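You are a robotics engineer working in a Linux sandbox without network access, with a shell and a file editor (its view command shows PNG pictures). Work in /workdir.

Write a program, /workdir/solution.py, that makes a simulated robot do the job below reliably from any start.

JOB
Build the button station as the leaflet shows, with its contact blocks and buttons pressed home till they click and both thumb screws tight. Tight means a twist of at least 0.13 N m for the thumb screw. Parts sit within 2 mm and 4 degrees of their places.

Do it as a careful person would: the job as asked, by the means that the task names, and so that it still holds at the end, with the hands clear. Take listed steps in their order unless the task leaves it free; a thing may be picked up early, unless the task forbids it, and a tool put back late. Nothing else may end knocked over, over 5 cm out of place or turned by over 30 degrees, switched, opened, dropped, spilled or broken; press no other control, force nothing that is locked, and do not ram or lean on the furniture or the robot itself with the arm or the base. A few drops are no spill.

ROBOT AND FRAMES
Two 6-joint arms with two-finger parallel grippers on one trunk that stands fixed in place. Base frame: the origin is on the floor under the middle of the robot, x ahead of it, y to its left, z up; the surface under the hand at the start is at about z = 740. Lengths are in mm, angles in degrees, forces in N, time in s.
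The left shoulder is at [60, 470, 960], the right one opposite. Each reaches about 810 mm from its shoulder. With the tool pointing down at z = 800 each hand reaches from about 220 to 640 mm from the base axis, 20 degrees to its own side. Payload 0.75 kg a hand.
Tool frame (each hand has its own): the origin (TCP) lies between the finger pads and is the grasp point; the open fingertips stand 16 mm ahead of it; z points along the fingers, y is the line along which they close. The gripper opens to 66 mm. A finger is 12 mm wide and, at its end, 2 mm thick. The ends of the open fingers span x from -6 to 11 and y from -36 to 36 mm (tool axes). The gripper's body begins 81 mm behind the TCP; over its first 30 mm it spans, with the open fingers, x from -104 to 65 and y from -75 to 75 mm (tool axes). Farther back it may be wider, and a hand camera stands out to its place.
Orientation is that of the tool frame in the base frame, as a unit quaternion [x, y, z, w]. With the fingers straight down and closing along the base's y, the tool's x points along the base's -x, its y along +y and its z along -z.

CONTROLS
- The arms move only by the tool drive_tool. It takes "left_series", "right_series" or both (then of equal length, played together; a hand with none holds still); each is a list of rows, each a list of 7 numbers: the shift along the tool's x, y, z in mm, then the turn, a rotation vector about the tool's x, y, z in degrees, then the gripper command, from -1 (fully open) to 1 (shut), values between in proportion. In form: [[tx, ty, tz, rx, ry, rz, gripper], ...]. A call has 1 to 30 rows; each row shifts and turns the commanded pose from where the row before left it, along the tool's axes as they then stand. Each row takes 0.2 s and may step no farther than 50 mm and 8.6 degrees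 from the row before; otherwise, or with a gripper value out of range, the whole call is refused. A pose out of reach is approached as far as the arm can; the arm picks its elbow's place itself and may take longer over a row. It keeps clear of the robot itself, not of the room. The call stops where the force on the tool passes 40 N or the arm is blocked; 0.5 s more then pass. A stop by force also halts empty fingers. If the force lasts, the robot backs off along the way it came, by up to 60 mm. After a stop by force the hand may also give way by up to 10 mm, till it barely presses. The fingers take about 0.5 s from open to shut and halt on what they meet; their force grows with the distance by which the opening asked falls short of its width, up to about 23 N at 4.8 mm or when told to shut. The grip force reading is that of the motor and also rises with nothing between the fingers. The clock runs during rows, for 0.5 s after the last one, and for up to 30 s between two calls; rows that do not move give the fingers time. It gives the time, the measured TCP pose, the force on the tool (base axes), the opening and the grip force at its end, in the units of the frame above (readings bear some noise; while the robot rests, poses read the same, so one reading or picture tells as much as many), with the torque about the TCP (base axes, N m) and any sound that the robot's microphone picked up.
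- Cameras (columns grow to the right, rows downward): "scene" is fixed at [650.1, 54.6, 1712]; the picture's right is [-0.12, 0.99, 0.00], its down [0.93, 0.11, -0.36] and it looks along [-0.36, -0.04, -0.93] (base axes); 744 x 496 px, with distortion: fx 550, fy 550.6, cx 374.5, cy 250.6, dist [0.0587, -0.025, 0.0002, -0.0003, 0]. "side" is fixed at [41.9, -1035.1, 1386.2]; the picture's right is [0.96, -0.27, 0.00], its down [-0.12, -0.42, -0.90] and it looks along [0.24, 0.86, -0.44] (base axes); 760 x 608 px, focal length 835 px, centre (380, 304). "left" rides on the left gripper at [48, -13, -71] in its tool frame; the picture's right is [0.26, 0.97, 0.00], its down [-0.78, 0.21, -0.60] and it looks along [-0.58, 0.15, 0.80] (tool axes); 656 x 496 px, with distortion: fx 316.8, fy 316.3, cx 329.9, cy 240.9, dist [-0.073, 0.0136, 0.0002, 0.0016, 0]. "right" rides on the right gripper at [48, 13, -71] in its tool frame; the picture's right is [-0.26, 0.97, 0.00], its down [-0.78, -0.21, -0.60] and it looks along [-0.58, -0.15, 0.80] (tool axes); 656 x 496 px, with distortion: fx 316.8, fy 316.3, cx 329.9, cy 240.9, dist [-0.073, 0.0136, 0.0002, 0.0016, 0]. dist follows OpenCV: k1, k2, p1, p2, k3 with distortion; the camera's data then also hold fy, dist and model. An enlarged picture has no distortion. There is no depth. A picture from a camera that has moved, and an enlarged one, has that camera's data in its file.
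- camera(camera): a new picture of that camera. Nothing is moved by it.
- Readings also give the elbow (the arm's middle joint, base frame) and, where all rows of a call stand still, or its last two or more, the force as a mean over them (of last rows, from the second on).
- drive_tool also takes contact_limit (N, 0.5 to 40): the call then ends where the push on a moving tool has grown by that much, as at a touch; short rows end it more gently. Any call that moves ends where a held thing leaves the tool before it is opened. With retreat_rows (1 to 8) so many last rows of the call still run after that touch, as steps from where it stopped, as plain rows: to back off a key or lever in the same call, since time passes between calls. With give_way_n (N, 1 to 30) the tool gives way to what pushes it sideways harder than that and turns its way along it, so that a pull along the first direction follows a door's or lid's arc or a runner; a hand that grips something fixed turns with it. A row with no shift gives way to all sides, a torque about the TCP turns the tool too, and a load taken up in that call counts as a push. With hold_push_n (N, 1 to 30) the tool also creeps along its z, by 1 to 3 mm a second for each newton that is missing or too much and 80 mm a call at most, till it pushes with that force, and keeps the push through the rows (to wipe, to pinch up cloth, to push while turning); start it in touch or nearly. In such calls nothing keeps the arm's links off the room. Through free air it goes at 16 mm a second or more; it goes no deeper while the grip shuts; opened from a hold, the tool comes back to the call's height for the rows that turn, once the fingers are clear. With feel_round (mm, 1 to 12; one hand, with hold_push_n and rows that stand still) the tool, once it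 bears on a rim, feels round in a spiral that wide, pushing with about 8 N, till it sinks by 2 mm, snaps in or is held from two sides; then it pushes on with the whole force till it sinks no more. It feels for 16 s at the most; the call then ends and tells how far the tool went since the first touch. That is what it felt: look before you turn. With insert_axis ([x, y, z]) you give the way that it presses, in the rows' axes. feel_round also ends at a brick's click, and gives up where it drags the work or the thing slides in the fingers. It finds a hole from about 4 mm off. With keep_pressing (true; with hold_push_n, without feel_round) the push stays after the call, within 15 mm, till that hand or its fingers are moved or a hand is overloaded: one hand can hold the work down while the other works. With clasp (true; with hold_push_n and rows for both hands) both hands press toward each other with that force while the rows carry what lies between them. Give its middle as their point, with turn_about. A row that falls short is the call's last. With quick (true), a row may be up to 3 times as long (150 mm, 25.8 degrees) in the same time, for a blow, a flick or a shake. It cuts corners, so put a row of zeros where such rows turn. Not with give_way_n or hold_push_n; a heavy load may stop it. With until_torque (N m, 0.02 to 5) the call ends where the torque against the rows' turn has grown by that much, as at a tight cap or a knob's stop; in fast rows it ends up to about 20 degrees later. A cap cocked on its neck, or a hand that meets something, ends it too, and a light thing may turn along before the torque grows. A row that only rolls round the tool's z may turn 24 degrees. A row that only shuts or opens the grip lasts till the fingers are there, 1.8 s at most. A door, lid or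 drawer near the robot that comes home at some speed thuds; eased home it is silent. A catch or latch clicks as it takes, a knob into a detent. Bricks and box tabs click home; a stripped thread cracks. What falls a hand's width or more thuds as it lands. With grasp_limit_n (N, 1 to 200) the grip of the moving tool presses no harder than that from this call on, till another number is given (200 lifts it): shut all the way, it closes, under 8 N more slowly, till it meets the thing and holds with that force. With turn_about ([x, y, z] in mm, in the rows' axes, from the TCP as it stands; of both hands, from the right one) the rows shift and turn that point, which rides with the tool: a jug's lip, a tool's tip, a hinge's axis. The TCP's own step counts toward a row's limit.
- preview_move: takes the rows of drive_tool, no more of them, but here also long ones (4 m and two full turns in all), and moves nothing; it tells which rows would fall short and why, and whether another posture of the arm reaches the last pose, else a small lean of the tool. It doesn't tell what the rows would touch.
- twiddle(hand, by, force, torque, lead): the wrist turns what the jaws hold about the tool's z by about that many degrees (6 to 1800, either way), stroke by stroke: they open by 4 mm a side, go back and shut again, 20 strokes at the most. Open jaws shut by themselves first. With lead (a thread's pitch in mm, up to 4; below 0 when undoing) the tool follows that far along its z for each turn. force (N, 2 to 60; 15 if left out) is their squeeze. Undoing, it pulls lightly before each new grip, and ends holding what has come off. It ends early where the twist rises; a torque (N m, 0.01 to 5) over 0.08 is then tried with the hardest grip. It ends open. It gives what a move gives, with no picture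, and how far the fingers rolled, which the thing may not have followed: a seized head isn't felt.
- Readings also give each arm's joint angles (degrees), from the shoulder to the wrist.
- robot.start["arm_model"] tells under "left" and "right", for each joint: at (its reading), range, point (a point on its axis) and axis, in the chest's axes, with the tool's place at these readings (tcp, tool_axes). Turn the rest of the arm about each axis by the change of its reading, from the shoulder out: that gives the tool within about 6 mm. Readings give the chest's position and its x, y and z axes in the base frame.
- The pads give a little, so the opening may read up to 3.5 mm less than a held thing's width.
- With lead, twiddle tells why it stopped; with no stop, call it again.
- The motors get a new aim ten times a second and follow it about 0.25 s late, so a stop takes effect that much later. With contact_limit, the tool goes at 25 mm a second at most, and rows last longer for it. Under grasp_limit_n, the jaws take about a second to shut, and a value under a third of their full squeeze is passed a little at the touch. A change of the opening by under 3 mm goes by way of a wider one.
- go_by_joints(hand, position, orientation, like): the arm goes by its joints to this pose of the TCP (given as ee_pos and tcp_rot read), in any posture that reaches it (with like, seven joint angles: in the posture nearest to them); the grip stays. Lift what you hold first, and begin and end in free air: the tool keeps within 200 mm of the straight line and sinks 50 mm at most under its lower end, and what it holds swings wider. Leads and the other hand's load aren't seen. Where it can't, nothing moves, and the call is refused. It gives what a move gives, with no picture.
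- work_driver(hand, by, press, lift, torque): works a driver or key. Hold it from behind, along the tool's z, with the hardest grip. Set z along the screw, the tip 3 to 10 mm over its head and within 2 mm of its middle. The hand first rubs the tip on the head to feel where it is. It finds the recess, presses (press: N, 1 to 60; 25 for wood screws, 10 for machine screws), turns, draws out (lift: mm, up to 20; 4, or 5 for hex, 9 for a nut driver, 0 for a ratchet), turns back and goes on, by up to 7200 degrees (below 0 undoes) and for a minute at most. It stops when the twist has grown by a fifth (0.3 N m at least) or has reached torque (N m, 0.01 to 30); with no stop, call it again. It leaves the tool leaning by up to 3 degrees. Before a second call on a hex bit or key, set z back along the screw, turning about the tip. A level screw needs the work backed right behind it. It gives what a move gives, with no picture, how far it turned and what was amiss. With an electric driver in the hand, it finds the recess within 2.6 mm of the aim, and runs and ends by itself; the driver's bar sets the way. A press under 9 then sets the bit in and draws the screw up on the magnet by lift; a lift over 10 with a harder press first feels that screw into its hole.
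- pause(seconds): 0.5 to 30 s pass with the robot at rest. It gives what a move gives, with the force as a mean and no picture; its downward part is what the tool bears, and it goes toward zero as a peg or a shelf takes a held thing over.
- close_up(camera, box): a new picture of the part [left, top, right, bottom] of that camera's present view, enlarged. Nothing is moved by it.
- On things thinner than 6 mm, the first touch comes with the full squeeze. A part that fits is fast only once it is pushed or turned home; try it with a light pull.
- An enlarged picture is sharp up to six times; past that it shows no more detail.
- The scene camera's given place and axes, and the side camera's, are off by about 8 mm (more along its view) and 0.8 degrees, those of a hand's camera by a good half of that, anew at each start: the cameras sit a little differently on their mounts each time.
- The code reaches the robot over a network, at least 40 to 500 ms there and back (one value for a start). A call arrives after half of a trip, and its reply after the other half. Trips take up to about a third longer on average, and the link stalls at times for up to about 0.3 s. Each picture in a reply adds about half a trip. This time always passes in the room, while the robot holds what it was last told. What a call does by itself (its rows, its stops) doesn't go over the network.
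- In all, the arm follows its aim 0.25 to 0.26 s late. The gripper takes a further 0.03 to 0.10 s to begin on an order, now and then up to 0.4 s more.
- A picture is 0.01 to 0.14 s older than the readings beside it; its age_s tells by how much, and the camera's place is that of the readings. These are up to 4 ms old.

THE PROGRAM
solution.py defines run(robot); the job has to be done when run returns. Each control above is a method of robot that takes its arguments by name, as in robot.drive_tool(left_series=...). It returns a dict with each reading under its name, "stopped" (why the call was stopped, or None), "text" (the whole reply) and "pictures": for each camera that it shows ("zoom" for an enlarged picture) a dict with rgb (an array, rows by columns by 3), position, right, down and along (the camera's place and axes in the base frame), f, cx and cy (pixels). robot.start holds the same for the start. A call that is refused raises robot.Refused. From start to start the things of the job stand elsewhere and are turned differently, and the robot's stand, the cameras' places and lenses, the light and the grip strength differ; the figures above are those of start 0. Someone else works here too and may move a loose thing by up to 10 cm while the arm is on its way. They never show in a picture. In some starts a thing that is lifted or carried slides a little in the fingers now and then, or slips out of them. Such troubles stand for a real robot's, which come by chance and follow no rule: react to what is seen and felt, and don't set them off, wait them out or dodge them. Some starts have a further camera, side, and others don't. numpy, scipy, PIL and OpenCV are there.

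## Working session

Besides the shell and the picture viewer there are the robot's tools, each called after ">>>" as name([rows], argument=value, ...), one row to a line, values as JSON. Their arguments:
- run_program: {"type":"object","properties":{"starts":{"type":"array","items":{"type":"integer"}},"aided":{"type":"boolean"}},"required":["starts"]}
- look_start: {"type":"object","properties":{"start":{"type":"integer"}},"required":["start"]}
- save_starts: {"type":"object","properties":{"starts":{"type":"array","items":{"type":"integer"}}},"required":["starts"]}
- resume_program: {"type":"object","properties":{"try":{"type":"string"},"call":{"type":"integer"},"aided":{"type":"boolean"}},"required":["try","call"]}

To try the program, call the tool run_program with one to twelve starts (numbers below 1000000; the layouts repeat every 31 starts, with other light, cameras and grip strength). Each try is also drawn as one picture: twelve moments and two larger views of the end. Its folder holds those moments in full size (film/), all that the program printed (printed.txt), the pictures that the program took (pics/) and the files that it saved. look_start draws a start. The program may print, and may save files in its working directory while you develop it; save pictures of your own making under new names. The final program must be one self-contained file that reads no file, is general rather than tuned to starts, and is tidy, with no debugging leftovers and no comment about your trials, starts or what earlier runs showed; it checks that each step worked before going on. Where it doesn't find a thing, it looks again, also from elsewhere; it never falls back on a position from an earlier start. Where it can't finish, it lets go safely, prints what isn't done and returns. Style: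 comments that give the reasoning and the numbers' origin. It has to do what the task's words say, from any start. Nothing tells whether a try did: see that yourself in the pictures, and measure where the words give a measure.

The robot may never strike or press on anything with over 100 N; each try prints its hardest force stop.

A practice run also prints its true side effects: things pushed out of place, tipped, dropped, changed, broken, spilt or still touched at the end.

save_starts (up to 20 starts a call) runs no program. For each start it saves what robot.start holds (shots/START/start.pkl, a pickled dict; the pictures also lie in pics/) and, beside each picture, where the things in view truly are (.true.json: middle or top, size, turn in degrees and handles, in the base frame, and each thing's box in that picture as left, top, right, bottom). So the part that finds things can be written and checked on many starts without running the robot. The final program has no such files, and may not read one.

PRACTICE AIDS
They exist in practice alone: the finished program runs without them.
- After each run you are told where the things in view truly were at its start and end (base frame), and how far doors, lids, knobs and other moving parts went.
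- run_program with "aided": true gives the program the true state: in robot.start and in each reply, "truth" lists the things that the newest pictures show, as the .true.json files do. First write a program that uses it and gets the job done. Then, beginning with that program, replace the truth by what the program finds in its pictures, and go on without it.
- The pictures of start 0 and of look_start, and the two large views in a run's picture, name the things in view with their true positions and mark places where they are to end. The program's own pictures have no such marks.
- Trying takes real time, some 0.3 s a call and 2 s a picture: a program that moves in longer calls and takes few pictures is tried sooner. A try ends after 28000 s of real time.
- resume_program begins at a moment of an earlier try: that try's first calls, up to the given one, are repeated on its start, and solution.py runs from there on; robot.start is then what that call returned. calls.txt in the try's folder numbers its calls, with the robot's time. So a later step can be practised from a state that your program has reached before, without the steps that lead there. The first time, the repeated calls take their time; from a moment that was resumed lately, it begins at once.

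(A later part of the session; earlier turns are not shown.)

```bash
cd /workdir; cat src/h_arm.py; cat dev/recorder.py dev/devkit.py dev/full.py dev/mk.sh dev/rep.sh dev/off.py dev/tr.py dev/pc.py
```

```text
# ----------------------------------------------------------------------------------------------
# Moving an arm. All poses here are true ones; the readings' offsets are taken off on the way out.
# ----------------------------------------------------------------------------------------------

class Trouble(Exception):
    """A step did not go as it should."""


class Arm:
    """Each soft joint rests SAG below its aim and trails it by DRAG, in the way it last moved
    (its lean). Rows are steps from the robot's last command, so that is tracked as `aim`."""

    SAG = np.array([0, 1.2, 0.45, 0, 0, 0])
    DRAG = np.array([0.12, 0.62, 0.38, 0.15, 0.15, 0.13])
    # N mm for each degree that a joint is held back from its aim, measured against a fixed stop.
    STIFFNESS = np.array([750, 4600, 4000, 180, 650, 180.0])
    ROLL_FRICTION = 0.7     # degrees by which the last joint may trail with nothing to turn

    def __init__(self, world, side):
        self.world, self.side, self.robot = world, side, world.robot
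        self.opening, self.lean, self.aim, self.heard = OPEN, np.zeros(6), None, ""
        # What it carries, the tool's pose in that part's frame, and the opening as it was taken.
        self.part, self.hold, self.held_gap = None, None, 0.0
        self.parked = False
        self.note(self.robot.start)

    def note(self, reply):
        self.q = np.delete(reply[f"{self.side}_joint angles"], 2)
        self.gap = self.world.gaps[self.side] = reply[f"{self.side}_finger_gap"]
        self.torque = np.array(reply[f"{self.side}_torque"])
        return reply

    @property
    def offsets(self):
        return self.world.x[World.JOINTS[self.side]]

    @property
    def tool(self):
        return forward(self.side, self.q + self.offsets)

    def joints(self, T):
        return inverse(self.side, T) - self.offsets

    def aimed(self):
        """The joints' aims. After a stop they can only be guessed from where the joints rest."""
        if self.aim is None:
            self.aim = forward(self.side, self.q - self.SAG + self.DRAG * self.lean)
        return inverse(self.side, self.aim)

    def within_reach(self, T):
        """Raised, a stretched arm may fall short; it then draws in a little."""
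        for _ in range(100):
            if inverse(self.side, T)[2] > 15:
                break
            T = shift(3 * unit((shoulder(self.side) - apply(T, -HAND_LENGTH * Z)) * [1, 1, 0])) @ T
        return T

    def jump(self, q):
        """Go by joints, through free air. That also sets the command to a known pose."""
        lean, aim = np.where(np.abs(q - self.q) > 2, np.sign(q - self.q), 0), forward(self.side, q - self.SAG)
        try:
            reply = self.note(self.robot.go_by_joints(
                hand=self.side, position=aim[:3, 3].tolist(), like=np.insert(q, 2, 0).tolist(),
                orientation=Rotation.from_matrix(aim[:3, :3]).as_quat().tolist()))
        except self.robot.Refused:
            return False
        self.lean, self.aim = lean, None if reply["stopped"] else aim
        return not reply["stopped"]

    def send(self, rows):
        """Drive the tool; gives the reason if the robot stopped short."""
        grip = 1 - 2 * self.opening / OPEN
        rows = [[*map(float, row), grip] for row in rows]
        self.parked = False
        try:
            reply = self.note(self.robot.drive_tool(**{f"{self.side}_series": rows}))
        except self.robot.Refused as refusal:
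            self.aim = None
            raise Trouble(f"a move of the {self.side} arm was refused: {refusal}") from None
        self.heard += "".join(line for line in reply["text"].splitlines() if line.startswith("heard"))
        if reply["stopped"] or "out of reach" in reply["text"]:
            self.aim = None
        if self.part and self.gap < min(self.held_gap / 2, 3):
            lost, self.part = self.part, None
            raise Trouble(f"the {lost.name} has left the jaws")
        return reply["stopped"]

    def steer(self, aims, step):
        """Move the joints' aims through these angles, straight from each to the next, step mm a row."""
        if not np.isfinite(aims).all():
            raise Trouble(f"the {self.side} arm cannot reach where it has to go")
        rows = []
        for aim in aims:
            goal = forward(self.side, aim)
            whole = untwist(inv(self.aim) @ goal)
            n = int(max(norm(whole[:3]) / step, norm(whole[3:]) / min(8.2, step / 2))) + 1
            stations = [self.aim @ twist(whole * k / n) for k in range(n + 1)]
            rows += [untwist(inv(a) @ b) for a, b in zip(stations, stations[1:])]
            self.aim = goal
        self.heard = ""
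        for k in range(0, len(rows), 30):
            stopped = self.send(rows[k:k + 30])
            if stopped:
                return stopped

    def follow(self, path, step=42, pushes=None):
        """Go through these joint readings; gives the reason if the robot stopped short.

        pushes: by how much more the joints are to aim at each of them, to bear on something.
        """
        aim, last, aims = self.aimed(), self.q, []
        for q, push in zip(path, np.zeros_like(path) if pushes is None else pushes):
            lean = np.where(np.abs(q - last) > 0.02, np.sign(q - last), self.lean)
            slack = self.DRAG * (lean - self.lean)
            # The slack of joints that turn back is taken up first, so that all start together.
            if np.abs(slack[1:3]).max() > 0.3 and pushes is None:
                aims.append(aim + slack)
            aim, self.lean, last = aim + slack + q - last, lean, q
            aims.append(aim + push)
        return self.steer(aims, step)

    def rise(self, height):
        """Move straight up."""
        path = [self.within_reach(shift(z * Z) @ self.tool) for z in np.linspace(0, height, 4)[1:]]
        return self.follow(self.joints(np.array(path)), 16)

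    def roll(self, by):
        """Turn the last joint alone; gives the twist (N m) that it then has beyond its friction."""
        self.aimed()
        n = int(abs(by) / 24) + 1
        self.aim = self.aim @ turn(by * Z)
        if self.send([[0, 0, 0, 0, 0, by / n]] * n):
            raise Trouble(f"the {self.side} hand was stopped as it turned")
        self.lean[5] = np.sign(by) * SIDE[self.side]
        return (self.lean[5] * (self.aimed() - self.q)[5] - self.ROLL_FRICTION) * self.STIFFNESS[5] / 1000

    def rates(self, q, point):
        """How a point of the tool moves and turns for a degree of each joint."""
        here, *near = (forward(self.side, q + self.offsets + d) @ shift(point)
                       for d in np.vstack([0 * q, 0.01 * np.eye(6)]))
        return np.column_stack([np.r_[T[:3, 3] - here[:3, 3], rotvec(T @ inv(here))] for T in near]) * 100

    def toward(self, goal, point, q):
        """The readings, near q, that put a point of the tool where it is with the tool at goal.

        Waist and elbow stick and slip by several millimetres, so they stay as they are wherever
        the wrist can make up for it by leaning a degree or so.
        """
        wanted = self.joints(goal)
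        if np.isfinite(wanted).all():
            J = self.rates(wanted, point) * np.array([[10], [10], [10], [1], [1], [1.5]])
            for moving in ([1, 3, 4, 5], [0, 1, 3, 4, 5]):
                off = q - wanted
                off[moving] -= np.linalg.lstsq(J[:, moving], J @ off, rcond=None)[0]
                if norm(J @ off) < 1.7:
                    return wanted + off
        return wanted

    def creep(self, goal, point=PADS):
        """A short, exact move."""
        return self.follow([self.toward(goal, point, self.q)], 8)

    def run_up(self, q, point):
        """A resting joint stays put till its aim is 0.6 degrees off, and then leaps. After a longer
        way it stops where it should, so it first backs off, to the side that lifts the point."""
        shoulder_too = 0 != q[1] - self.q[1] < 0.8
        back = 1.3 * np.sign(self.rates(q, point)[2] + 0.3) * [0, shoulder_too, 0, 1, 1, 1]
        return self.follow([q + back, q], 8)

    def bear(self, steps, point):
        """Go through (tool pose, force) pairs, from free air. The arm is a spring, so the force is
        had by aiming beyond the pose; a hand that meets nothing goes that much too far."""
        path, pushes = [self.q], []
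        for T, force in steps:
            path.append(self.toward(T, point, path[-1]))
            pushes.append(self.rates(path[-1], point)[:3].T @ force * np.degrees(1) / self.STIFFNESS)
        return self.follow(path[1:], 8, pushes)

    def relax(self):
        """Aim each joint where it is, so that nothing springs when the jaws open."""
        self.lean = np.zeros(6)
        if self.aim is not None:
            self.steer([self.q - self.SAG], 20)

    def travel(self, goal):
        """Go to a pose by the joints' shortest way, raised over whatever lies between."""
        terrain, start, end = Terrain(self.world, self.part), self.q + self.offsets, inverse(self.side, goal)
        if not np.isfinite(end).all():
            raise Trouble(f"the {self.side} arm cannot reach where it has to go")
        fine = np.linspace(start, end, 60)
        poses = np.array([forward(self.side, q) for q in fine])
        load = [apply(inv(self.hold), self.part.kind.points)] if self.part else []
        need = np.maximum(16 - terrain.headroom(poses, max(self.gap, self.opening), load), 0)
        lift = np.minimum(np.maximum.accumulate(need), np.maximum.accumulate(need[::-1])[::-1])
        # As few stations as rows are needed, each as high as its neighbourhood asks.
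        rows = sum(max(norm(d[:3]) / 40, norm(d[3:]) / 7.6) for d in map(untwist, inv(poses[:-1]) @ poses[1:]))
        n = int(rows) + 1
        lift = maximum_filter1d(lift, 2 * (30 // n) + 1, mode="nearest")
        path = []
        for s in np.linspace(0, 1, n + 1):
            T = forward(self.side, start + s * (end - start))
            T[2, 3] += np.interp(s, np.linspace(0, 1, 60), lift)
            path.append(self.within_reach(T))
        path = path[int(lift[0] == 0):] + [goal] * int(lift[-1] > 0)
        stopped = self.follow(self.joints(np.array(path)))
        if stopped:
            raise Trouble(f"the {self.side} arm was stopped on its way: {stopped}")

    def grip(self, opening):
        self.opening = min(opening, OPEN)
        self.send([np.zeros(6)])

    def park(self):
        """High up beside the table's near corner, where it hides nothing from the scene camera."""
        if not self.parked:
            s = SIDE[self.side]
            goal = pose(rot(-20 * s * Z) @ rot(180 * Y), [260, -560 * s, 1080])
            if self.tool[2, 3] < 990 or not self.jump(self.joints(goal)):
                self.travel(goal)
            self.parked = True

    def look(self):
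        """A picture from this hand, which also tells better than the readings where the hand is."""
        world = self.world
        picture = world.shoot(self.side)
        self.q = picture.q
        held = self.part and (self.part.meshes, inv(self.hold @ world.mount(self.side)))
        picture.placed = world.learn(picture, held=held)
        if not picture.placed:
            # Either the board hardly shows, or it has been pushed.
            doubt = world.P.copy()
            world.loosen(World.BOARD, [4, 4, 0.7])
            picture.placed = world.learn(picture, search=True, held=held)
            world.P = world.P if picture.placed else doubt
        picture.tool = picture.pose @ inv(world.mount(self.side))
        return picture

    def viewpoints(self, point, distance):
        """Free poses from which this hand's camera has a point in the middle of its picture."""
        poses = np.array([turn(Z * yaw) @ turn(Y * (180 + pitch))
                          for yaw in range(0, 360, 20) for pitch in (-25, 0, 25)])
        poses[:, :3, 3] = point - (poses @ MOUNT[self.side] @ shift(distance * Z))[:, :3, 3]
        free = Terrain(self.world, self.part).headroom(poses, OPEN) > 25
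        return poses[free & (strain(self.joints(poses)) < 2)]

    def overlook(self, part, take):
        """Free poses from which to look at a part, the one most like the grasp first.

        The part is to show a little above the picture's middle, clear of the fingers.
        """
        middle = apply(part.pose, (part.kind.points.min(0) + part.kind.points.max(0)) / 2)
        sight = MOUNT[self.side] @ turn(17 * X)
        leans = [pose(align(take[:3, 2], unit(take[:3, 2] - k * Z)) @ take[:3, :3]) for k in (0, 2)]
        rolls = [turn(Z * yaw) @ leans[1] for yaw in (40, -40, 80, -80, 180)]
        rolls += [turn(Z * yaw) @ turn(Y * (180 + pitch)) for yaw in range(0, 360, 30) for pitch in (35, -35)]
        terrain, found = Terrain(self.world), []
        for R in leans + rolls:
            poses = np.array([shift(middle) @ R @ shift(-apply(sight, distance * Z))
                              for distance in (150, 175, 200, 230)])
            found += list(poses[(terrain.headroom(poses, OPEN) > 4) & (strain(self.joints(poses)) < 5)][:1])
        return found

import json as _json, time as _time
class Recorder:
    """Development only: logs every call."""
    def __init__(self, robot):
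        self._r=robot; self.start=robot.start; self.Refused=robot.Refused; self.n=0; self.tag=''
        self._f=open('calls.jsonl','w'); self._log('start',{},robot.start)
    def _log(self,name,k,r):
        d={a:b for a,b in r.items() if a not in('pictures','arm_model')}
        if 'truth' in d and name!='start' and not r.get('pictures'): d.pop('truth')
        self._f.write(_json.dumps(dict(n=self.n,call=name,tag=self.tag,args=k,r=d,pics=list(r.get('pictures',{}))),default=lambda o:np.asarray(o).tolist())+'\n'); self._f.flush()
    def __getattr__(self,name):
        def call(**k):
            self.n+=1
            if self.n>1000: raise SystemError('development cap')
            try: r=getattr(self._r,name)(**k)
            except self.Refused as e:
                self._log(name,k,{'refused':str(e)}); raise
            self._log(name,k,r); return r
        return call

import pickle as _pickle, time as _t
np.set_printoptions(precision=2, suppress=True, linewidth=200)
_logf=open('log.txt','w')
_REC=[None]
def log(*a):
    print(f'[{_REC[0].n if _REC[0] else 0}]',*a,file=_logf,flush=True)
def dump(job,name):
    w=job.world
    _pickle.dump(dict(x=w.x,P=w.P,gains=w.gains,gaps=w.gaps,leaflet=w.leaflet,edge=w.table_edge,parts=[(p.pose,p.seat) for p in w.parts],flags=[(p.checked,p.done) for p in w.parts],n=job.robot.n,
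        arms={s:dict(q=a.q,gap=a.gap,opening=a.opening,lean=a.lean,aim=a.aim,hold=a.hold,held_gap=a.held_gap,parked=a.parked,part=w.parts.index(a.part) if a.part else None) for s,a in job.arms.items()}),open(name,'wb'))
def restore(job,name):
    d=_pickle.load(open(name,'rb')); w=job.world
    w.x,w.P,w.gains,w.gaps,w.leaflet,w.table_edge=d['x'],d['P'],d['gains'],d['gaps'],d['leaflet'],d['edge']
    for p,(a,b) in zip(w.parts,d['parts']): p.pose,p.seat=a,b
    for p,(a,b) in zip(w.parts,d.get('flags',[])): p.checked,p.done=a,b
    for s,v in d['arms'].items():
        a=job.arms[s]; a.__dict__.update(v); a.part=None if v['part'] is None else w.parts[v['part']]
_learn=World.learn
def _learn2(self,picture,search=False,fingers=False,held=None):
    t=_t.process_time(); before=picture.pose; ok=_learn(self,picture,search,fingers,held); f=self.last_fit
    log('learn',picture.camera,'fingers'*fingers,ok,f'sup {f.support:.2f} n {f.count} chi {f.x@f.x:.1f} moved',untwist(inv(before)@picture.pose).round(1),'board',self.x[:6].round(1),f'{_t.process_time()-t:.1f}s')
    return ok
World.learn=_learn2
def tiltof(T): return angle(T[:3,2],Z)
def tail(r):
    keys=('clock','left_','right_','left joints','right joints','chest')
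    return ' / '.join(l for l in r['text'].split('\n') if not l.startswith(keys))
def state(arm,r):
    s=arm.side
    return f"tool {arm.tool[:3,3].round(1)} F {r.get(s+'_force')} gap {r[s+'_finger_gap']} gf {r[s+'_grip_force']} t {r['clock']} stop {r['stopped']} :: {tail(r)}"
Job.log_aim=lambda self,off,r: log('aim',off.round(1),r.round(1),f'sup {self.last.support:.2f}')
Job.log_take=lambda self,off: log('take off',off.round(1))
def _log_enter(self,arm,seat):
    log('entered',arm.part.name,arm.heard,'e',(arm.q-inverse(arm.side,arm.aim)).round(1) if arm.aim is not None else None,'z',round((inv(self.world.station()@seat)@arm.tool@inv(arm.hold))[2,3],1))
Job.log_found=lambda self,part,found: log('found',part.name,[(f.colour,round(f.score),round(f.support,2),round(tiltof(f.pose))) for f in found[:3]],(found[0].centre-part.centre).round(1) if found else None)
Job.log_measure=lambda self,part,seat,f: log('measure',part.name,untwist(inv(self.world.station()@seat)@f.pose).round(1),f'sup {f.support:.2f}','z',round((inv(self.world.station())@f.pose)[2,3],1))
Job.log_stand=lambda self,T: log('stand',T[:3,3].round(1),round(tiltof(T),1),f'sup {self.last.support:.2f}')
Job.log_twist=lambda self,*a: log('twist',*np.round(a,2))
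Job.log_move=lambda self,part,m: log('MOVE',part.name,'checked'*part.checked,'held'*(part.pose is None),*([m.side,'final' if m.final else 'stage',round(m.total,1),'w',round(m.width,1),'tilt',round(angle(m.take[:3,2],-Z)),round(angle((m.goal@m.grasp)[:3,2],-Z)),'at',m.take[:3,3].round(),'' if m.final else (m.goal[:2,3].round().tolist(),round(tiltof(m.goal)))] if m else [None]),f'cpu {_t.process_time():.0f}')
Job.log_trouble=lambda self,t: log('TROUBLE',t)
_survey=Job.survey
def _survey2(self,scene=None):
    _survey(self,scene); log('SURVEY',[(p.name.replace(' contact','').replace(' thumb',''),None if p.pose is None else (p.centre.round().astype(int).tolist(),round(tiltof(p.pose)))) for p in self.world.parts if p.seat is None])
    if scene is not None: dump(self,'world.pkl')
Job.survey=_survey2
Job.log_enter=_log_enter
import os as _os
_JOB=[None]; _init=Job.__init__
def _init2(self,robot): _init(self,robot); _JOB[0]=self
Job.__init__=_init2
_shoot=World.shoot
def _shoot2(self,camera,box=None):
    if _REC[0] and _JOB[0]: _os.makedirs('snap',exist_ok=True); dump(_JOB[0],f'snap/{_REC[0].n+1}.pkl')
    return _shoot(self,camera,box)
World.shoot=_shoot2

_run=run
def run(robot):
    _REC[0]=Recorder(robot); _run(_REC[0]); log('END cpu',round(_t.process_time()))
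#!/bin/bash
# usage: mk.sh extra-files...   (concatenates src and the given development files into solution.py)
cd /workdir; cat src/[a-z]_*.py "$@" > solution.py; python -m py_compile solution.py && wc -l solution.py
#!/bin/bash
for r in /workdir/runs/$1_start*; do echo "== $(basename $r) $(tail -1 $r/log.txt | cut -c1-30) $(stat -c %y $r/log.txt | cut -c12-16) $(tail -1 $r/printed.txt | cut -c1-60)"
grep -e TROUBLE -e SURVEY -e 'entered [a-z]* [a-z]* *[a-z]*  e' $r/log.txt | grep -v 'entered cover' | tail -n +2 | sed 's/SURVEY.*/SURVEY/; s/TROUBLE the //; s/ e \[.*\]//; s/ thumb//; s/ contact//' | cut -c1-70 | head -${2:-14} | tr '\n' ';'; echo; done
exec(open('/workdir/dev/lib.py').read())
class Fake:
    n=0
    start={f'{s}_{k}':v for s in SIDE for k,v in (('joint angles',[0.]*7),('finger_gap',66))}
    def camera(self,camera): return {'pictures':{camera:self.data}}
os.chdir('/tmp'); exec(open('/workdir/dev/devkit.py').read()); os.chdir('/workdir')
def log(*a): print(*a)
def filedata(f):
    d=json.load(open(f[:-4]+'.json')); d['rgb']=cv2.imread(f)[:,:,::-1]; return d
def at_call(run,n):
    """The job as it was just before picture call n, with a robot that gives that picture."""
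    L=load(run); c=[c for c in L if c['n']==n][0]; f=Fake(); f.data=picdata(c); job=Job(f)
    restore(job,f'/workdir/runs/{run}/snap/{n}.pkl'); return job,job.arms.get(c['pics'][0])
def crop(fit,scale=3,half=110):
    im=draw(fit,0,scale); c=(np.median(fit.detail[1],0)*scale).astype(int); h=half*scale
    im=cv2.copyMakeBorder(im,h,h,h,h,0); return im[c[1]:c[1]+2*h,c[0]:c[0]+2*h]
# usage: tr.py run name-part [from to]: the truth of a thing over a run (changes only)
import sys,json
L=[json.loads(l) for l in open(f'/workdir/runs/{sys.argv[1]}/calls.jsonl')]
a,b=(map(int,sys.argv[3:5]) if len(sys.argv)>3 else (0,9999)); last=None
for c in L[a:b+1]:
    v=[(t['centre'],t['yaw'],t.get('tilt')) for t in c['r'].get('truth',[]) if sys.argv[2] in t['name']]
    if v and v!=last: print(c['n'],v); last=v
# usage: pc.py run cols scale calls...   (pictures by the recorder's call numbers)
import sys,json,glob,os,subprocess
run=sys.argv[1]; L=[json.loads(l) for l in open(f'/workdir/runs/{run}/calls.jsonl')]
files=sorted((f for f in glob.glob(f'/workdir/runs/{run}/pics/*.png') if not os.path.basename(f).startswith('000')),key=lambda f:int(os.path.basename(f).split('_')[0]))
cs=[c['n'] for c in L[1:] if c['pics']]; m=dict(zip(cs,files[max(0,len(files)-len(cs)):]))
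subprocess.run(['python','/workdir/dev/mont.py','/workdir/view/a.png',sys.argv[2],sys.argv[3]]+[m[int(n)] for n in sys.argv[4:]])
```

```bash
cd /workdir; bash dev/rep.sh 026 30; cat dev/lib.py | head -110
```

```text
== 026_start100 [555] END cpu 187 01:32 The button station is built.
[292] jaws did not close on the second screw as they should;[303] jaws did not close on the second screw as they should;[314] jaws did not close on the second screw as they should;[483] entered blue button  z 0.8;
== 026_start101 [523] END cpu 168 01:33 The button station is built.

== 026_start104 [541] END cpu 255 01:37 The button station is built.
[164] cover has missed its place;[197] second screw has missed its hole;[528] entered blue button  z 2.0;
== 026_start106 [764] END cpu 307 01:42 The button station is built.
[350] second screw has missed its hole;[556] entered blue button  z 0.8;[562] right arm cannot reach where it has to go;[637] entered white button  z 15.5;[638] white button has missed its place;[651] entered white button  z 15.9;[652] white button has missed its place;[663] entered white button  z 15.5;[664] white button has missed its place;[675] entered white button  z 11.9;[676] white button has missed its place;[700] entered white button  z 12.9;[701] white button has missed its place;[723] entered white button  z 8.9;[724] white button has missed its place;[751] entered white button  z 7.5;
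== 026_start108 [571] END cpu 205 01:34 The button station is built.
[489] entered white button  z -0.9;
== 026_start110 [768] END cpu 230 01:38 The button station is built.
[166] second screw has missed its hole;[180] second screw has missed its hole;[192] second screw has missed its hole;[324] jaws did not close on the first screw as they should;[598] first screw does not come tight;[724] entered white button  z 2.9;
== 026_start117 [585] END cpu 243 01:36 The button station is built.
[225] right hand could not be lined up;[519] entered green button  z 2.2;
== 026_start119 [1000] MOVE red button   right 02:00 SystemError: development cap
[37] SURVEY;[588] TROUBLE no way was found to take the red button;[602] SURVEY;[611] TROUBLE no way was found to take the red button;[625] SURVEY;[634] TROUBLE no way was found to take the red button;[648] SURVEY;[657] TROUBLE no way was found to take the red button;[671] SURVEY;[680] TROUBLE no way was found to take the red button;[694] SURVEY;[703] TROUBLE no way was found to take the red button;[717] SURVEY;[726] TROUBLE no way was found to take the red button;[740] SURVEY;[749] TROUBLE no way was found to take the red button;[763] SURVEY;[772] TROUBLE no way was found to take the red button;[786] SURVEY;[795] TROUBLE no way was found to take the red button;[809] SURVEY;[818] TROUBLE no way was found to take the red button;[832] SURVEY;[841] TROUBLE no way was found to take the red button;[855] SURVEY;[864] TROUBLE no way was found to take the red button;[878] SURVEY;[887] TROUBLE no way was found to take the red button;[901] SURVEY;[910] TROUBLE no way was found to take the red button;
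== 026_start121 [517] END cpu 154 01:32 The button station is built.
[282] first screw has slid in the jaws;[481] red button has slid in the jaws;
== 026_start93 [507] END cpu 192 01:33 The button station is built.
[51] jaws did not close on the green block as they should;[294] jaws did not close on the second screw as they should;
== 026_start97 [550] END cpu 177 01:33 The button station is built.
[475] entered green button  z 0.9;[518] entered red button  z 3.4;
== 026_start98 [666] END cpu 258 01:39 The button station is built.
[153] picture does not show both the cover and its place;[159] picture does not show both the cover and its place;[165] picture does not show both the cover and its place;[171] picture does not show both the cover and its place;[200] cover has missed its place;[212] cover has missed its place;[226] cover has missed its place;[238] cover has missed its place;[646] entered green button  z 12.7;[647] green button has missed its place;
import glob, pickle, time, sys, os, json
for _f in sorted(glob.glob('/workdir/src/[a-z]_*.py')):
    exec(compile(open(_f).read(), _f, 'exec'))
np.set_printoptions(precision=2, suppress=True, linewidth=170)
def draw(fit, k=0, scale=1):
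    edges, uv, miss, w = fit.detail
    o = sum(len(e.owner) for e in edges[:k]); e = edges[k]; n = len(e.owner)
    im = (np.clip(e.picture.rgb, 0, 1) * 255).astype(np.uint8)[:, :, ::-1].copy()
    im = cv2.resize(im, None, fx=scale, fy=scale, interpolation=cv2.INTER_CUBIC)
    for p, m, ww, a in zip(uv[o:o+n], miss[o:o+n], w[o:o+n], e.across):
        c = (0, 255, 0) if ww > .4 else (0, 255, 255) if ww > .1 else (0, 0, 255)
        P = ((p + .5) * scale - .5) * 16
        cv2.circle(im, tuple(int(v) for v in P), 14, c, -1, cv2.LINE_AA, 4)
    return im
def grid(ims, cols, name='/workdir/view/a.png', sc=1):
    h = max(i.shape[0] for i in ims); w = max(i.shape[1] for i in ims)
    S = np.zeros(((len(ims) + cols - 1) // cols * h, cols * w, 3), np.uint8)
    for k, im in enumerate(ims):
        S[k // cols * h:k // cols * h + im.shape[0], k % cols * w:k % cols * w + im.shape[1]] = im
    if sc != 1: S = cv2.resize(S, None, fx=sc, fy=sc, interpolation=cv2.INTER_AREA if sc < 1 else cv2.INTER_CUBIC)
    cv2.imwrite(name, S)
def bgr(rgb): return (np.clip(rgb, 0, 1) * 255).astype(np.uint8)[:, :, ::-1].copy()
def load(run):
    L=[json.loads(l) for l in open(f'/workdir/runs/{run}/calls.jsonl')]
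    last=L[0]['r']
    for c in L:
        if 'clock' in c['r']: last=c['r']
        c['read']=last; c['run']=run
    files=sorted((f for f in glob.glob(f'/workdir/runs/{run}/pics/*.json') if not os.path.basename(f).startswith('000') and 'true' not in f),key=lambda f:int(os.path.basename(f).split('_')[0]))
    cs=[c for c in L[1:] if c['pics']]
    for c,f in zip(cs,files[max(0,len(files)-len(cs)):]): c['file']=f[:-5]
    return L
def picdata(c,cam=None):
    cam=cam or c['pics'][0]
    b=c.get('file') or f"/workdir/runs/{c['run']}/pics/000_{cam}"
    d=json.load(open(b+'.json')); d['rgb']=cv2.imread(b+'.png')[:,:,::-1]
    return d
def jq(r,side): return np.array(r[side+'_joint angles'])[[0,1,3,4,5,6]]
def rp(r,side): return pose(Rotation.from_quat(r[side+'_tcp_rot']).as_matrix(),r[side+'_ee_pos'])
def sources(meshes, local):
    """for each local point: global vertex ids and t of the nearest edge"""
    off=np.cumsum([0]+[len(m.points) for m in meshes]); V=np.vstack([m.points for m in meshes])
    E=np.vstack([m.edges[:,:2]+o for m,o in zip(meshes,off)])
    a=V[E[:,0]].astype('f'); d=(V[E[:,1]]-V[E[:,0]]).astype('f'); loc=local.astype('f')
    t=np.clip((loc@d.T-(a*d).sum(1))/(d*d).sum(1),0,1)
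    dist=sum((loc[:,None,k]-a[None,:,k]-t*d[None,:,k])**2 for k in range(3))
    i=dist.argmin(1)
    return E[i,0],E[i,1],t[np.arange(len(i)),i]
def dims_step(fits, make, D, keys, item=0, prior=1.0):
    """one Gauss-Newton step on the dimensions; fits are refined Fits"""
    M=make(D); V=np.vstack([m.points for m in M])
    dV=[(np.vstack([m.points for m in make({**D,k:D[k]+.01})])-V)/.01 for k in keys]
    H=np.eye(len(keys))/prior**2; g=np.zeros(len(keys))
    for f in fits:
        edges,uv,miss,w=f.detail
        _,J=f.linear(edges); items=f.place(f.x)
        A=np.einsum('ni,nik->nk',np.vstack([e.across for e in edges]),J)
        Bs=[]
        for e,it in zip(edges,items):
            i0,i1,t=sources(M,e.local); p0=e.pixels(it); own=(np.isin(e.owner,item))[:,None]
            Bs.append(np.stack([((e.picture.project(e.points(it,own*.01*(d[i0]*(1-t[:,None])+d[i1]*t[:,None])))-p0)*e.across).sum(1)/.01 for d in dV],1))
        Bm=np.vstack(Bs)
        sigma=np.concatenate([np.hypot(0.5,0.2*e.picture.f/e.depth) for e in edges]); W=.25*w/sigma**2
        Haa=A.T*W@A+np.eye(A.shape[1]); Hab=A.T*W@Bm; ga=A.T*W@miss-f.x
        H+=Bm.T*W@Bm-Hab.T@np.linalg.solve(Haa,Hab); g+=Bm.T*W@miss-Hab.T@np.linalg.solve(Haa,ga)
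    s=np.linalg.solve(H,g); sd=np.sqrt(np.diag(inv(H)))
    print(' '.join(f'{k}={D[k]+a:.2f}({b:.2f})' for k,a,b in zip(keys,s,sd)))
    return {**D,**{k:D[k]+a for k,a in zip(keys,s)}}
def survey(p, items, step=9):
    u,v=np.meshgrid(np.arange(4,p.size[0]-4,step),np.arange(4,p.size[1]-4,step)); uv=np.stack([u,v],-1).astype(float)
    d,o,pa,n=cast(items,p.rays(uv.reshape(-1,2)))
    return p.at(uv,p.raw).reshape(-1,3),o,pa,n
def mat_gain(p,items):
    c,o,pa,n=survey(p,items); m=(o>=0)&(pa==MATERIALS.index('mat')); c=c[m]
    c=c[(c[:,2]>1.2*c[:,0])&(c[:,2]>.22)]
    return np.median(c,0)/PAINT['mat'] if len(c)>50 else None
def boardpose(c,L):
    for d in L[:c['n']+1][::-1]:
        for t in d['r'].get('truth',[]):
            if t['name']=='station kit board': return pose(rot([0,0,t['yaw']+90]),[*t['centre'][:2],0])
def dims_multi(fits, make, D, keys, prior=1.0):
    """make(D) gives one mesh list per fitted item"""
    def verts(D): return [np.vstack([m.points for m in M]) for M in make(D)]
    MM=make(D); V=verts(D); dV=[[(a-b)/.01 for a,b in zip(verts({**D,k:D[k]+.01}),V)] for k in keys]
    H=np.eye(len(keys))/prior**2; g=np.zeros(len(keys))
    for f in fits:
        edges,uv,miss,w=f.detail
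        _,J=f.linear(edges); items=f.place(f.x)
        A=np.einsum('ni,nik->nk',np.vstack([e.across for e in edges]),J)
        Bs=[]
        for e,it in zip(edges,items):
            if not len(e.owner): continue
            off=np.zeros((len(keys),len(e.owner),3))
            for k,M in enumerate(MM):
                m=e.owner==k
                if m.any():
                    i0,i1,t=sources(M,e.local[m])
                    for j,d in enumerate(dV): off[j,m]=d[k][i0]*(1-t[:,None])+d[k][i1]*t[:,None]
            p0=e.pixels(it)
            Bs.append(np.stack([((e.picture.project(e.points(it,.01*o))-p0)*e.across).sum(1)/.01 for o in off],1))
        Bm=np.vstack(Bs)
        sigma=np.concatenate([np.hypot(0.5,0.2*e.picture.f/e.depth) for e in edges]); W=.25*w/sigma**2
        Haa=A.T*W@A+np.eye(A.shape[1]); Hab=A.T*W@Bm; ga=A.T*W@miss-f.x
        H+=Bm.T*W@Bm-Hab.T@np.linalg.solve(Haa,Hab); g+=Bm.T*W@miss-Hab.T@np.linalg.solve(Haa,ga)
    s=np.linalg.solve(H,g); sd=np.sqrt(np.diag(inv(H)))
    print(' '.join(f'{k}={D[k]+a:.2f}({b:.2f})' for k,a,b in zip(keys,s,sd)))
    return {**D,**{k:D[k]+a for k,a in zip(keys,s)}}
```

View /workdir/start0/pics/000_scene.png

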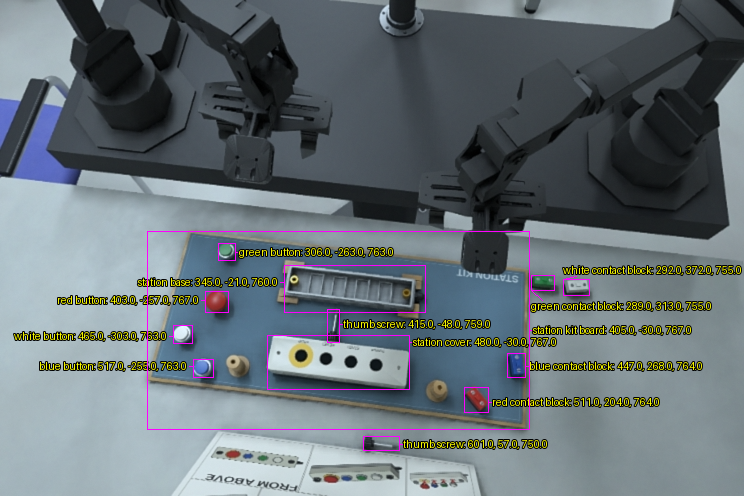

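```bash
cd /workdir; awk -F'[][]' '$2>=530 && $2<=600' runs/026_start106/log.txt | grep -v '^\[[0-9]*\] learn' | cut -c1-200; python - <<'E'
import json
L=[json.loads(l) for l in open('/workdir/runs/026_start106/calls.jsonl')]
for c in L[553:566]:
    r=c['r']
    if 'clock' in r: print(c['n'],c['call'],len(c['args'].get('right_series',[])),r['right_ee_pos'],r['right_joint angles'],r['right_force'],r['right_finger_gap'],r.get('heard'),r['stopped'])
E
```

```text
[530] aim [  3.5  -0.6 -10.9] [11.4  0.   1.1  0.  -0.8 -1.   0.1] sup 0.60
[532] aim [ 0.8 -0.8 -0.7] [ 1.3  0.   0.   0.  -0.3  0.1  0. ] sup 0.53
[534] aim [-0.5 -1.9  0.3] [ 2.4 -0.5 -0.   0.   1.1  0.5 -0.8] sup 0.53
[536] aim [-2.   3.8  1. ] [ 4.3  0.  -0.   0.   1.  -0.3 -0.4] sup 0.54
[538] aim [-0.2  0.4  0.8] [ 0.6  0.  -0.   0.   0.1  0.1 -0.2] sup 0.53
[539] entered red button heard: snap e [ 0.5 -1.3 -0.6  0.6 -0.8  0.4] z -0.6
[542] MOVE blue button   right final 5.7 w 28.8 tilt 15 15 at [ 387. -133.  779.]  cpu 231
[544] found blue button [('blue', 246, 0.71, 0), ('blue', 245, 0.71, 0)] [-0.8  1.5 -0.1]
[544] MOVE blue button checked  right final 5.7 w 28.8 tilt 15 15 at [ 383. -133.  779.]  cpu 233
[548] take off [-1.3  0.1  1.3  0.2 -0.7  0.1]
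[551] aim [ -2.1  -1.6 -18.4] [18.6  0.   1.7  0.   0.2 -0.4  0.1] sup 0.55
[553] aim [1.  1.5 7. ] [ 7.2  0.  -0.6  0.   0.  -0.  -0.1] sup 0.45
[555] aim [ 0.5 -0.3 -1.4] [ 0.6  0.   0.   0.  -0.2  0.   0.1] sup 0.49
[556] entered blue button  e [ 0.9 -2.7  1.9  0.8 -2.1  0.3] z 0.8
[561] measure blue button [-0.5 -1.1  2.7 -1.4 -0.8  1.8] sup 0.49 z 40.7
[562] TROUBLE the right arm cannot reach where it has to go
[566] MOVE green button   left final 0.0 w 28.8 tilt 0 0 at [372. 101. 780.]  cpu 239
[569] found green button [('green', 145, 0.43, 0), ('green', 144, 0.43, 0)] [-1.6  0.7 -0.2]
[569] MOVE green button checked  left final 0.0 w 28.8 tilt 0 0 at [370. 101. 780.]  cpu 241
[573] take off [ 0.   0.9 -1.4  0.4 -0.6  0.1]
[576] aim [ -0.5   0.8 -17. ] [17.   0.   1.9  0.  -0.1 -0.9  0. ] sup 0.63
[578] aim [0.9 1.7 0.6] [ 2.   0.  -0.   0.  -0.5  0.2  0.2] sup 0.59
[580] aim [-0.3 -0.6  2.2] [ 0.8  0.  -0.   0.   0.2  0.1 -0.1] sup 0.56
[581] entered green button heard: snap e [-0.3 -1.6  0.3 -0.  -0.  -0.1] z -1.2
[584] MOVE blue button   left final 0.1 w 28.8 tilt 2 0 at [444.  55. 821.]  cpu 244
[586] found blue button [('blue', 187, 0.61, 2)] [-1.   0.  -0.1]
[586] MOVE blue button checked  left final 0.1 w 28.8 tilt 2 0 at [443.  55. 821.]  cpu 246
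[590] take off [-0.4 -0.4  1.  -1.6  0.6  0.2]
[593] aim [ 1.2  1.8 -3.9] [ 2.1  0.   0.   0.  -0.6 -0.1  0.1] sup 0.37
[595] aim [ 0.8 -1.9 -2.4] [ 2.7  0.   0.   0.   0.2 -0.6 -0.1] sup 0.40
[597] aim [-2.3  2.  -2.7] [ 2.4  0.   0.   0.   0.1  0.6 -0.1] sup 0.41
[599] aim [ 0.6 -0.1 -2.5] [ 1.2  0.   0.   0.  -0.1 -0.3 -0. ] sup 0.39
[600] entered blue button heard: snap e [ 0.3 -1.1  0.6  0.8 -0.2 -0.4] z 6.5
554 drive_tool 11 [438.6, 44.2, 837.2] [53.9, 59.7, 0.0, 35.9, -0.7, 69.6, 159.8] [-0.5, -1.0, 0.3] 27.1 None None
556 drive_tool 17 [439.8, 43.9, 814.8] [52.6, 68.0, 0.0, 23.3, 3.1, 77.5, 157.8] [3.0, 6.7, 18.7] 27.0 None None
558 drive_tool 3 [439.9, 44.4, 815.1] [52.6, 69.0, 0.0, 21.2, 3.0, 78.8, 157.9] [1.3, 0.0, 5.4] 27.0 None None
559 drive_tool 1 [441.0, 44.2, 815.3] [52.5, 69.1, 0.0, 21.1, 3.2, 78.8, 157.9] [1.3, 0.9, 1.2] 39.2 None None
560 drive_tool 5 [437.1, 38.0, 852.4] [52.5, 63.1, 0.0, 25.9, 2.8, 80.0, 157.9] [7.9, 9.5, -1.8] 39.2 None None
562 drive_tool 1 [435.9, 36.3, 853.6] [52.5, 63.0, 0.0, 25.8, 2.8, 80.7, 158.0] [1.9, 2.2, -2.2] 0.2 None None
563 drive_tool 1 [436.2, 35.3, 847.6] [52.5, 63.0, 0.0, 26.8, 2.5, 79.9, 158.0] [5.9, 7.1, -0.6] 0.2 None None
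564 drive_tool 1 [435.5, 34.4, 844.8] [52.5, 63.0, 0.0, 27.3, 2.5, 79.7, 158.0] [0.8, 0.5, -0.7] 30.1 None None
565 drive_tool 4 [435.6, 35.0, 885.8] [52.6, 63.7, 0.0, 18.3, 2.5, 87.4, 158.3] [-5.0, -5.7, 0.3] 30.1 None None
```

```bash
cd /workdir; grep -h 'entered [a-z]* button' runs/026_start*/log.txt | cut -c1-140 | sort -k5 | head -70
```

```text
[528] entered blue button  e [ 0.1 -1.2 -0.7  0.3  0.4 -0. ] z 2.0
[518] entered red button  e [ 0.3 -0.4 -0.6  0.1  0.1  0.2] z 3.4
[675] entered white button  e [ 0.3 -2.5 -0.3  0.8  0.6 -0.2] z 11.9
[700] entered white button  e [ 0.4 -1.9 -0.5  0.7  0.6 -0.3] z 12.9
[724] entered white button  e [ 0.5 -1.7 -1.5  1.  -1.   0.2] z 2.9
[489] entered white button  e [ 0.8 -1.3 -0.8  1.2 -1.5  0.4] z -0.9
[556] entered blue button  e [ 0.9 -2.7  1.9  0.8 -2.1  0.3] z 0.8
[646] entered green button  e [ 2.2 -1.4 -1.7  1.6  0.3  0.2] z 12.7
[483] entered blue button  e [-0.1 -1.3 -0.4 -0.   0.5 -0.1] z 0.8
[519] entered green button  e [-0.1 -1.8  0.2 -0.1  0.5 -0.6] z 2.2
[723] entered white button  e [-0.1 -2.  -0.7  1.   1.  -0.5] z 8.9
[475] entered green button  e [-0.2 -1.4 -0.4 -0.3  0.5 -0.5] z 0.9
[651] entered white button  e [-0.5 -2.6 -0.6  0.2  0.5  0. ] z 15.9
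[637] entered white button  e [-0.5 -2.7 -0.1  0.   0.5 -0.3] z 15.5
[663] entered white button  e [-0.7 -2.4 -0.8  0.4  0.7 -0.2] z 15.5
[751] entered white button  e [-0.8 -2.   0.  -1.   0.7 -0.4] z 7.5
[503] entered white button heard: snap e [ 0.1 -0.7 -0.5  0.1  0.9 -0.1] z -0.3
[521] entered green button heard: snap e [ 0.1 -0.9 -0.1 -0.1 -0.1  0.1] z -0.7
[764] entered blue button heard: snap e [ 0.1 -1.2 -0.9  0.6  0.  -0.1] z -0.9
[496] entered red button heard: snap e [ 0.2 -0.8 -0.7  0.8  2.  -0.3] z -0.6
[558] entered red button heard: snap e [ 0.2 -1.2 -0.4  0.4 -0.4 -0. ] z -0.2
[455] entered blue button heard: snap e [ 0.2 -1.7  0.1  0.4 -0.2 -0.2] z -0.3
[604] entered blue button heard: snap e [ 0.3 -0.8 -0.5  0.9 -0.1 -0.2] z -0.4
[600] entered blue button heard: snap e [ 0.3 -1.1  0.6  0.8 -0.2 -0.4] z 6.5
[543] entered blue button heard: snap e [ 0.3 -1.3 -0.2  0.7  0.8 -0.1] z 0.3
[511] entered white button heard: snap e [ 0.4 -1.1 -0.4  0.2  0.9  0.2] z -1.1
[519] entered blue button heard: snap e [ 0.4 -1.3  0.4  0.3 -0.7  0.1] z -0.9
[546] entered blue button heard: snap e [ 0.4 -1.3 -0.3  0.5  0.1  0. ] z 1.0
[707] entered green button heard: snap e [ 0.4 -1.3 -1.   0.9 -0.1 -0.1] z -0.9
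[511] entered green button heard: snap e [ 0.4 -1.4  0.5  0.5 -0.3  0. ] z -1.0
[503] entered white button heard: snap e [ 0.4 -1.6  0.1  0.4 -0.6 -0. ] z 0.7
[436] entered green button heard: snap e [ 0.4 -1.6 -0.8  0.7 -0.2  0.4] z -0.1
[538] entered blue button heard: snap e [ 0.5 -1.2 -0.6  0.2 -0.7  0.4] z -0.2
[420] entered white button heard: snap e [ 0.5 -1.3 -0.1  0.6  0.8  0.2] z -0.4
[488] entered blue button heard: snap e [ 0.5 -1.3 -0.3  0.5 -0.5 -0.1] z -0.6
[539] entered red button heard: snap e [ 0.5 -1.3 -0.6  0.6 -0.8  0.4] z -0.6
[504] entered white button heard: snap e [ 0.5 -2.1  0.2  1.1 -1.8  0.3] z -0.2
[532] entered white button heard: snap e [ 0.6 -0.7 -1.5  0.7 -0.1  0.1] z -0.5
[662] entered green button heard: snap e [ 0.6 -1.3  0.3  0.6 -0.4 -0. ] z -1.7
[567] entered blue button heard: snap e [ 0.6 -1.8  0.6  0.9 -0.6 -0.1] z -1.1
[487] entered green button heard: snap e [ 0.7 -1.5 -0.2  0.9 -1.4 -0. ] z -1.4
[456] entered green button heard: snap e [-0.  -0.9  0.1 -0.   0.6 -0.1] z -0.8
[481] entered green button heard: snap e [-0.  -1.3 -0.8 -0.2  0.6 -0.2] z 0.8
[449] entered red button heard: snap e [-0.2 -1.  -1.  -0.3  0.4 -0.2] z -0.7
[581] entered white button heard: snap e [-0.2 -1.4 -0.4 -0.1 -0.1 -0.3] z -0.3
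[571] entered red button heard: snap e [-0.3 -1.1 -1.1 -0.5  0.1  0.1] z 0.5
[551] entered red button heard: snap e [-0.3 -1.2 -0.4 -0.3  1.4  0.1] z -0.2
[458] entered red button heard: snap e [-0.3 -1.3 -0.3 -0.6 -0.2  0. ] z -0.7
[473] entered red button heard: snap e [-0.3 -1.4 -0.2 -0.3 -0.4 -0.4] z 0.4
[581] entered green button heard: snap e [-0.3 -1.6  0.3 -0.  -0.  -0.1] z -1.2
[521] entered green button heard: snap e [-0.4 -0.8 -0.9 -0.4  1.5 -0.6] z -0.2
[583] entered white button heard: snap e [-0.4 -1.2 -0.3 -0.6  0.  -0.1] z -0.1
[676] entered red button heard: snap e [-0.4 -1.4 -0.8 -0.3  0.7 -0.2] z -0.0
[513] entered red button heard: snap e [-0.5 -1.1 -0.5 -0.8  1.  -0.2] z -1.0
[628] entered white button heard: snap e [-0.6 -1.2 -1.7 -0.7 -1.1 -0.5] z -0.1
```

```bash
cd /workdir; awk -F'[][]' '$2>=555 && $2<=615' runs/026_start119/log.txt | grep -v '^\[[0-9]*\] learn' | cut -c1-220; python dev/tr.py 026_start119 'red button' 0 620; ls runs/026_start119/snap | sort -n | awk -F. '$1>570 && $1<615' | tr '\n' ' '; cat dev/pl1.py
```

```text
[557] found white button [('white', 207, 0.63, 91), ('white', 201, 0.67, 92), ('white', 130, 0.35, 74)] [ 2.2 -1.5 -0.1]
[557] MOVE white button checked  left stage 12.1 w 28.8 tilt 46 45 at [364.  98. 770.] ([360.0, 0.0], 0) cpu 227
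[561] take off [ 1.6 -0.5 -0.8  1.1  1.4  0.6]
[568] MOVE white button   right final 0.0 w 28.8 tilt 0 0 at [360.  -3. 780.]  cpu 230
[571] found white button [('white', 184, 0.41, 0)] [-2.2  3.1 -0.2]
[571] MOVE white button checked  right final 0.0 w 28.8 tilt 0 0 at [357.  -0. 780.]  cpu 232
[575] take off [ 0.  -0.4  0.8  0.9 -0.3 -0. ]
[578] aim [ -0.9  -0.2 -16.3] [16.3  0.   1.9  0.   0.2 -1.  -0.3] sup 0.52
[580] aim [1.  0.5 0.4] [ 1.   0.  -0.   0.  -0.1 -0.2  0. ] sup 0.46
[582] aim [-0.7  0.2  1.5] [ 1.   0.  -0.   0.   0.2  0.2 -0.1] sup 0.47
[583] entered white button heard: snap e [-0.4 -1.2 -0.3 -0.6  0.  -0.1] z -0.1
[586] MOVE red button   None cpu 250
[588] found red button [('red', 184, 0.48, 163), ('red', 182, 0.49, 163), ('red', 173, 0.49, 162)] [0.2 4.2 0. ]
[588] MOVE red button checked  None cpu 265
[588] TROUBLE no way was found to take the red button
[602] SURVEY [('red button', None)]
[609] MOVE red button   None cpu 289
[611] found red button [('red', 168, 0.47, 162), ('red', 167, 0.51, 162), ('red', 162, 0.5, 162)] [-1.2  0.1 -0.3]
[611] MOVE red button checked  None cpu 303
[611] TROUBLE no way was found to take the red button
0 [([655.0, -218.0, 760.0], 8.0, 163)]
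571.pkl 578.pkl 580.pkl 582.pkl 588.pkl 594.pkl 595.pkl 596.pkl 597.pkl 598.pkl 599.pkl 600.pkl 601.pkl 602.pkl 604.pkl 607.pkl 609.pkl 611.pkl exec(open('/workdir/dev/det1.py').read().split("if __name__")[0])
TR=pickle.load(open('/workdir/dev/truth.pkl','rb'))
LF=pickle.load(open('/workdir/dev/leaflets.pkl','rb'))
def world_of(k,rng):
    w=World(None); tr=TR[k]; B=[t for t in tr if 'board' in t['name']][0]['centre']; w.x[:2]=B[:2]; w.table_edge=B[0]+TABLE_EDGE
    w.leaflet=w.board()@LF[k if k!=28 else 0]; sc=list(w.screws)
    for t in tr:
        kc=truth_kind(t)
        if not kc: continue
        kind,col=kc; p=sc.pop() if kind is SCREW else [p for p in w.parts if p.kind is kind and p.colour==col][0]
        if kind is COVER: R=rot(Z*(t['yaw']+90))
        elif kind is BLOCK and t['tilt']>60: R=rot(Z*t['yaw'])@rot(90*X)
        elif kind is BLOCK:
            loc=np.array(t['centre'][:2])-B[:2]; i=(BOARD_HALF-abs(loc)).argmin(); R=rot(np.cross(Z,np.eye(3)[i]*np.sign(loc[i]))*t['tilt'])@rot(Z*(t['yaw']+90))
        else: R=rot(Z*(t['yaw']-90))@rot(Y*t['tilt'])
        mid=(kind.points.min(0)+kind.points.max(0))/2
        xy=np.array(t['centre'][:2])+(R@(kind.centre-mid))[:2]
        p.pose=kind.resting(R,xy,round(t['foot_top_z'][0])-.4 if kind is not SCREW or t['tilt']>100 else t['centre'][2]-9.75 if abs(t['tilt']-90)<1 else w.level(xy))
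    return w
def seat_of(w,p):
    return shift([0,SLOT_Y[p.colour],FLOOR]) if p.kind is BLOCK else shift(LEDGE*Z) if p.kind is COVER else shift([0,SCREW_Y[w.screws.index(p)],24]) if p.kind is SCREW else shift([0,SLOT_Y[p.colour],38])
if __name__=='__main__':
  class Fake:
    start={f'{s}_{k}':v for s in SIDE for k,v in (('joint angles',[0.]*7),('finger_gap',66))}
  for k in map(int,sys.argv[1:]):
    job=Job(Fake()); w=world_of(k,None); w.robot=Fake(); job.world=w; job.failed={p:[] for p in w.parts}; job.arms={s:Arm(w,s) for s in SIDE}; out=[]; t0=time.time()
    for parts in (w.blocks,[w.cover],w.screws,w.buttons):
        for i in range(20):
            todo=[p for p in parts if not p.done]
            if not todo: break
            p=job.choose(todo); seat=job.seat(p)
            m=Planner(w,p).next_move(w.station()@seat,(),None if p in todo else job.keep_free)
            if m is None: out.append('FAIL '+p.name); p.done=True; p.pose=None; continue
            s=m.side[0].upper() if not m.final else m.side[0]
            if p not in todo: s='['+p.name+']'+s
            if not job.arms[m.side].overlook(p,m.take): s+='(noview)'
            p.pose=m.goal
            if m.total>30 or m.final: s+=f'{m.total:.0f}'
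            if m.final: p.pose=None; p.done=True; p.seat=seat if p.kind is not SCREW else seat@shift(-10*Z)
            out.append(s)
        out.append('|')
    print(k,' '.join(out),round(time.time()-t0),flush=True)
```

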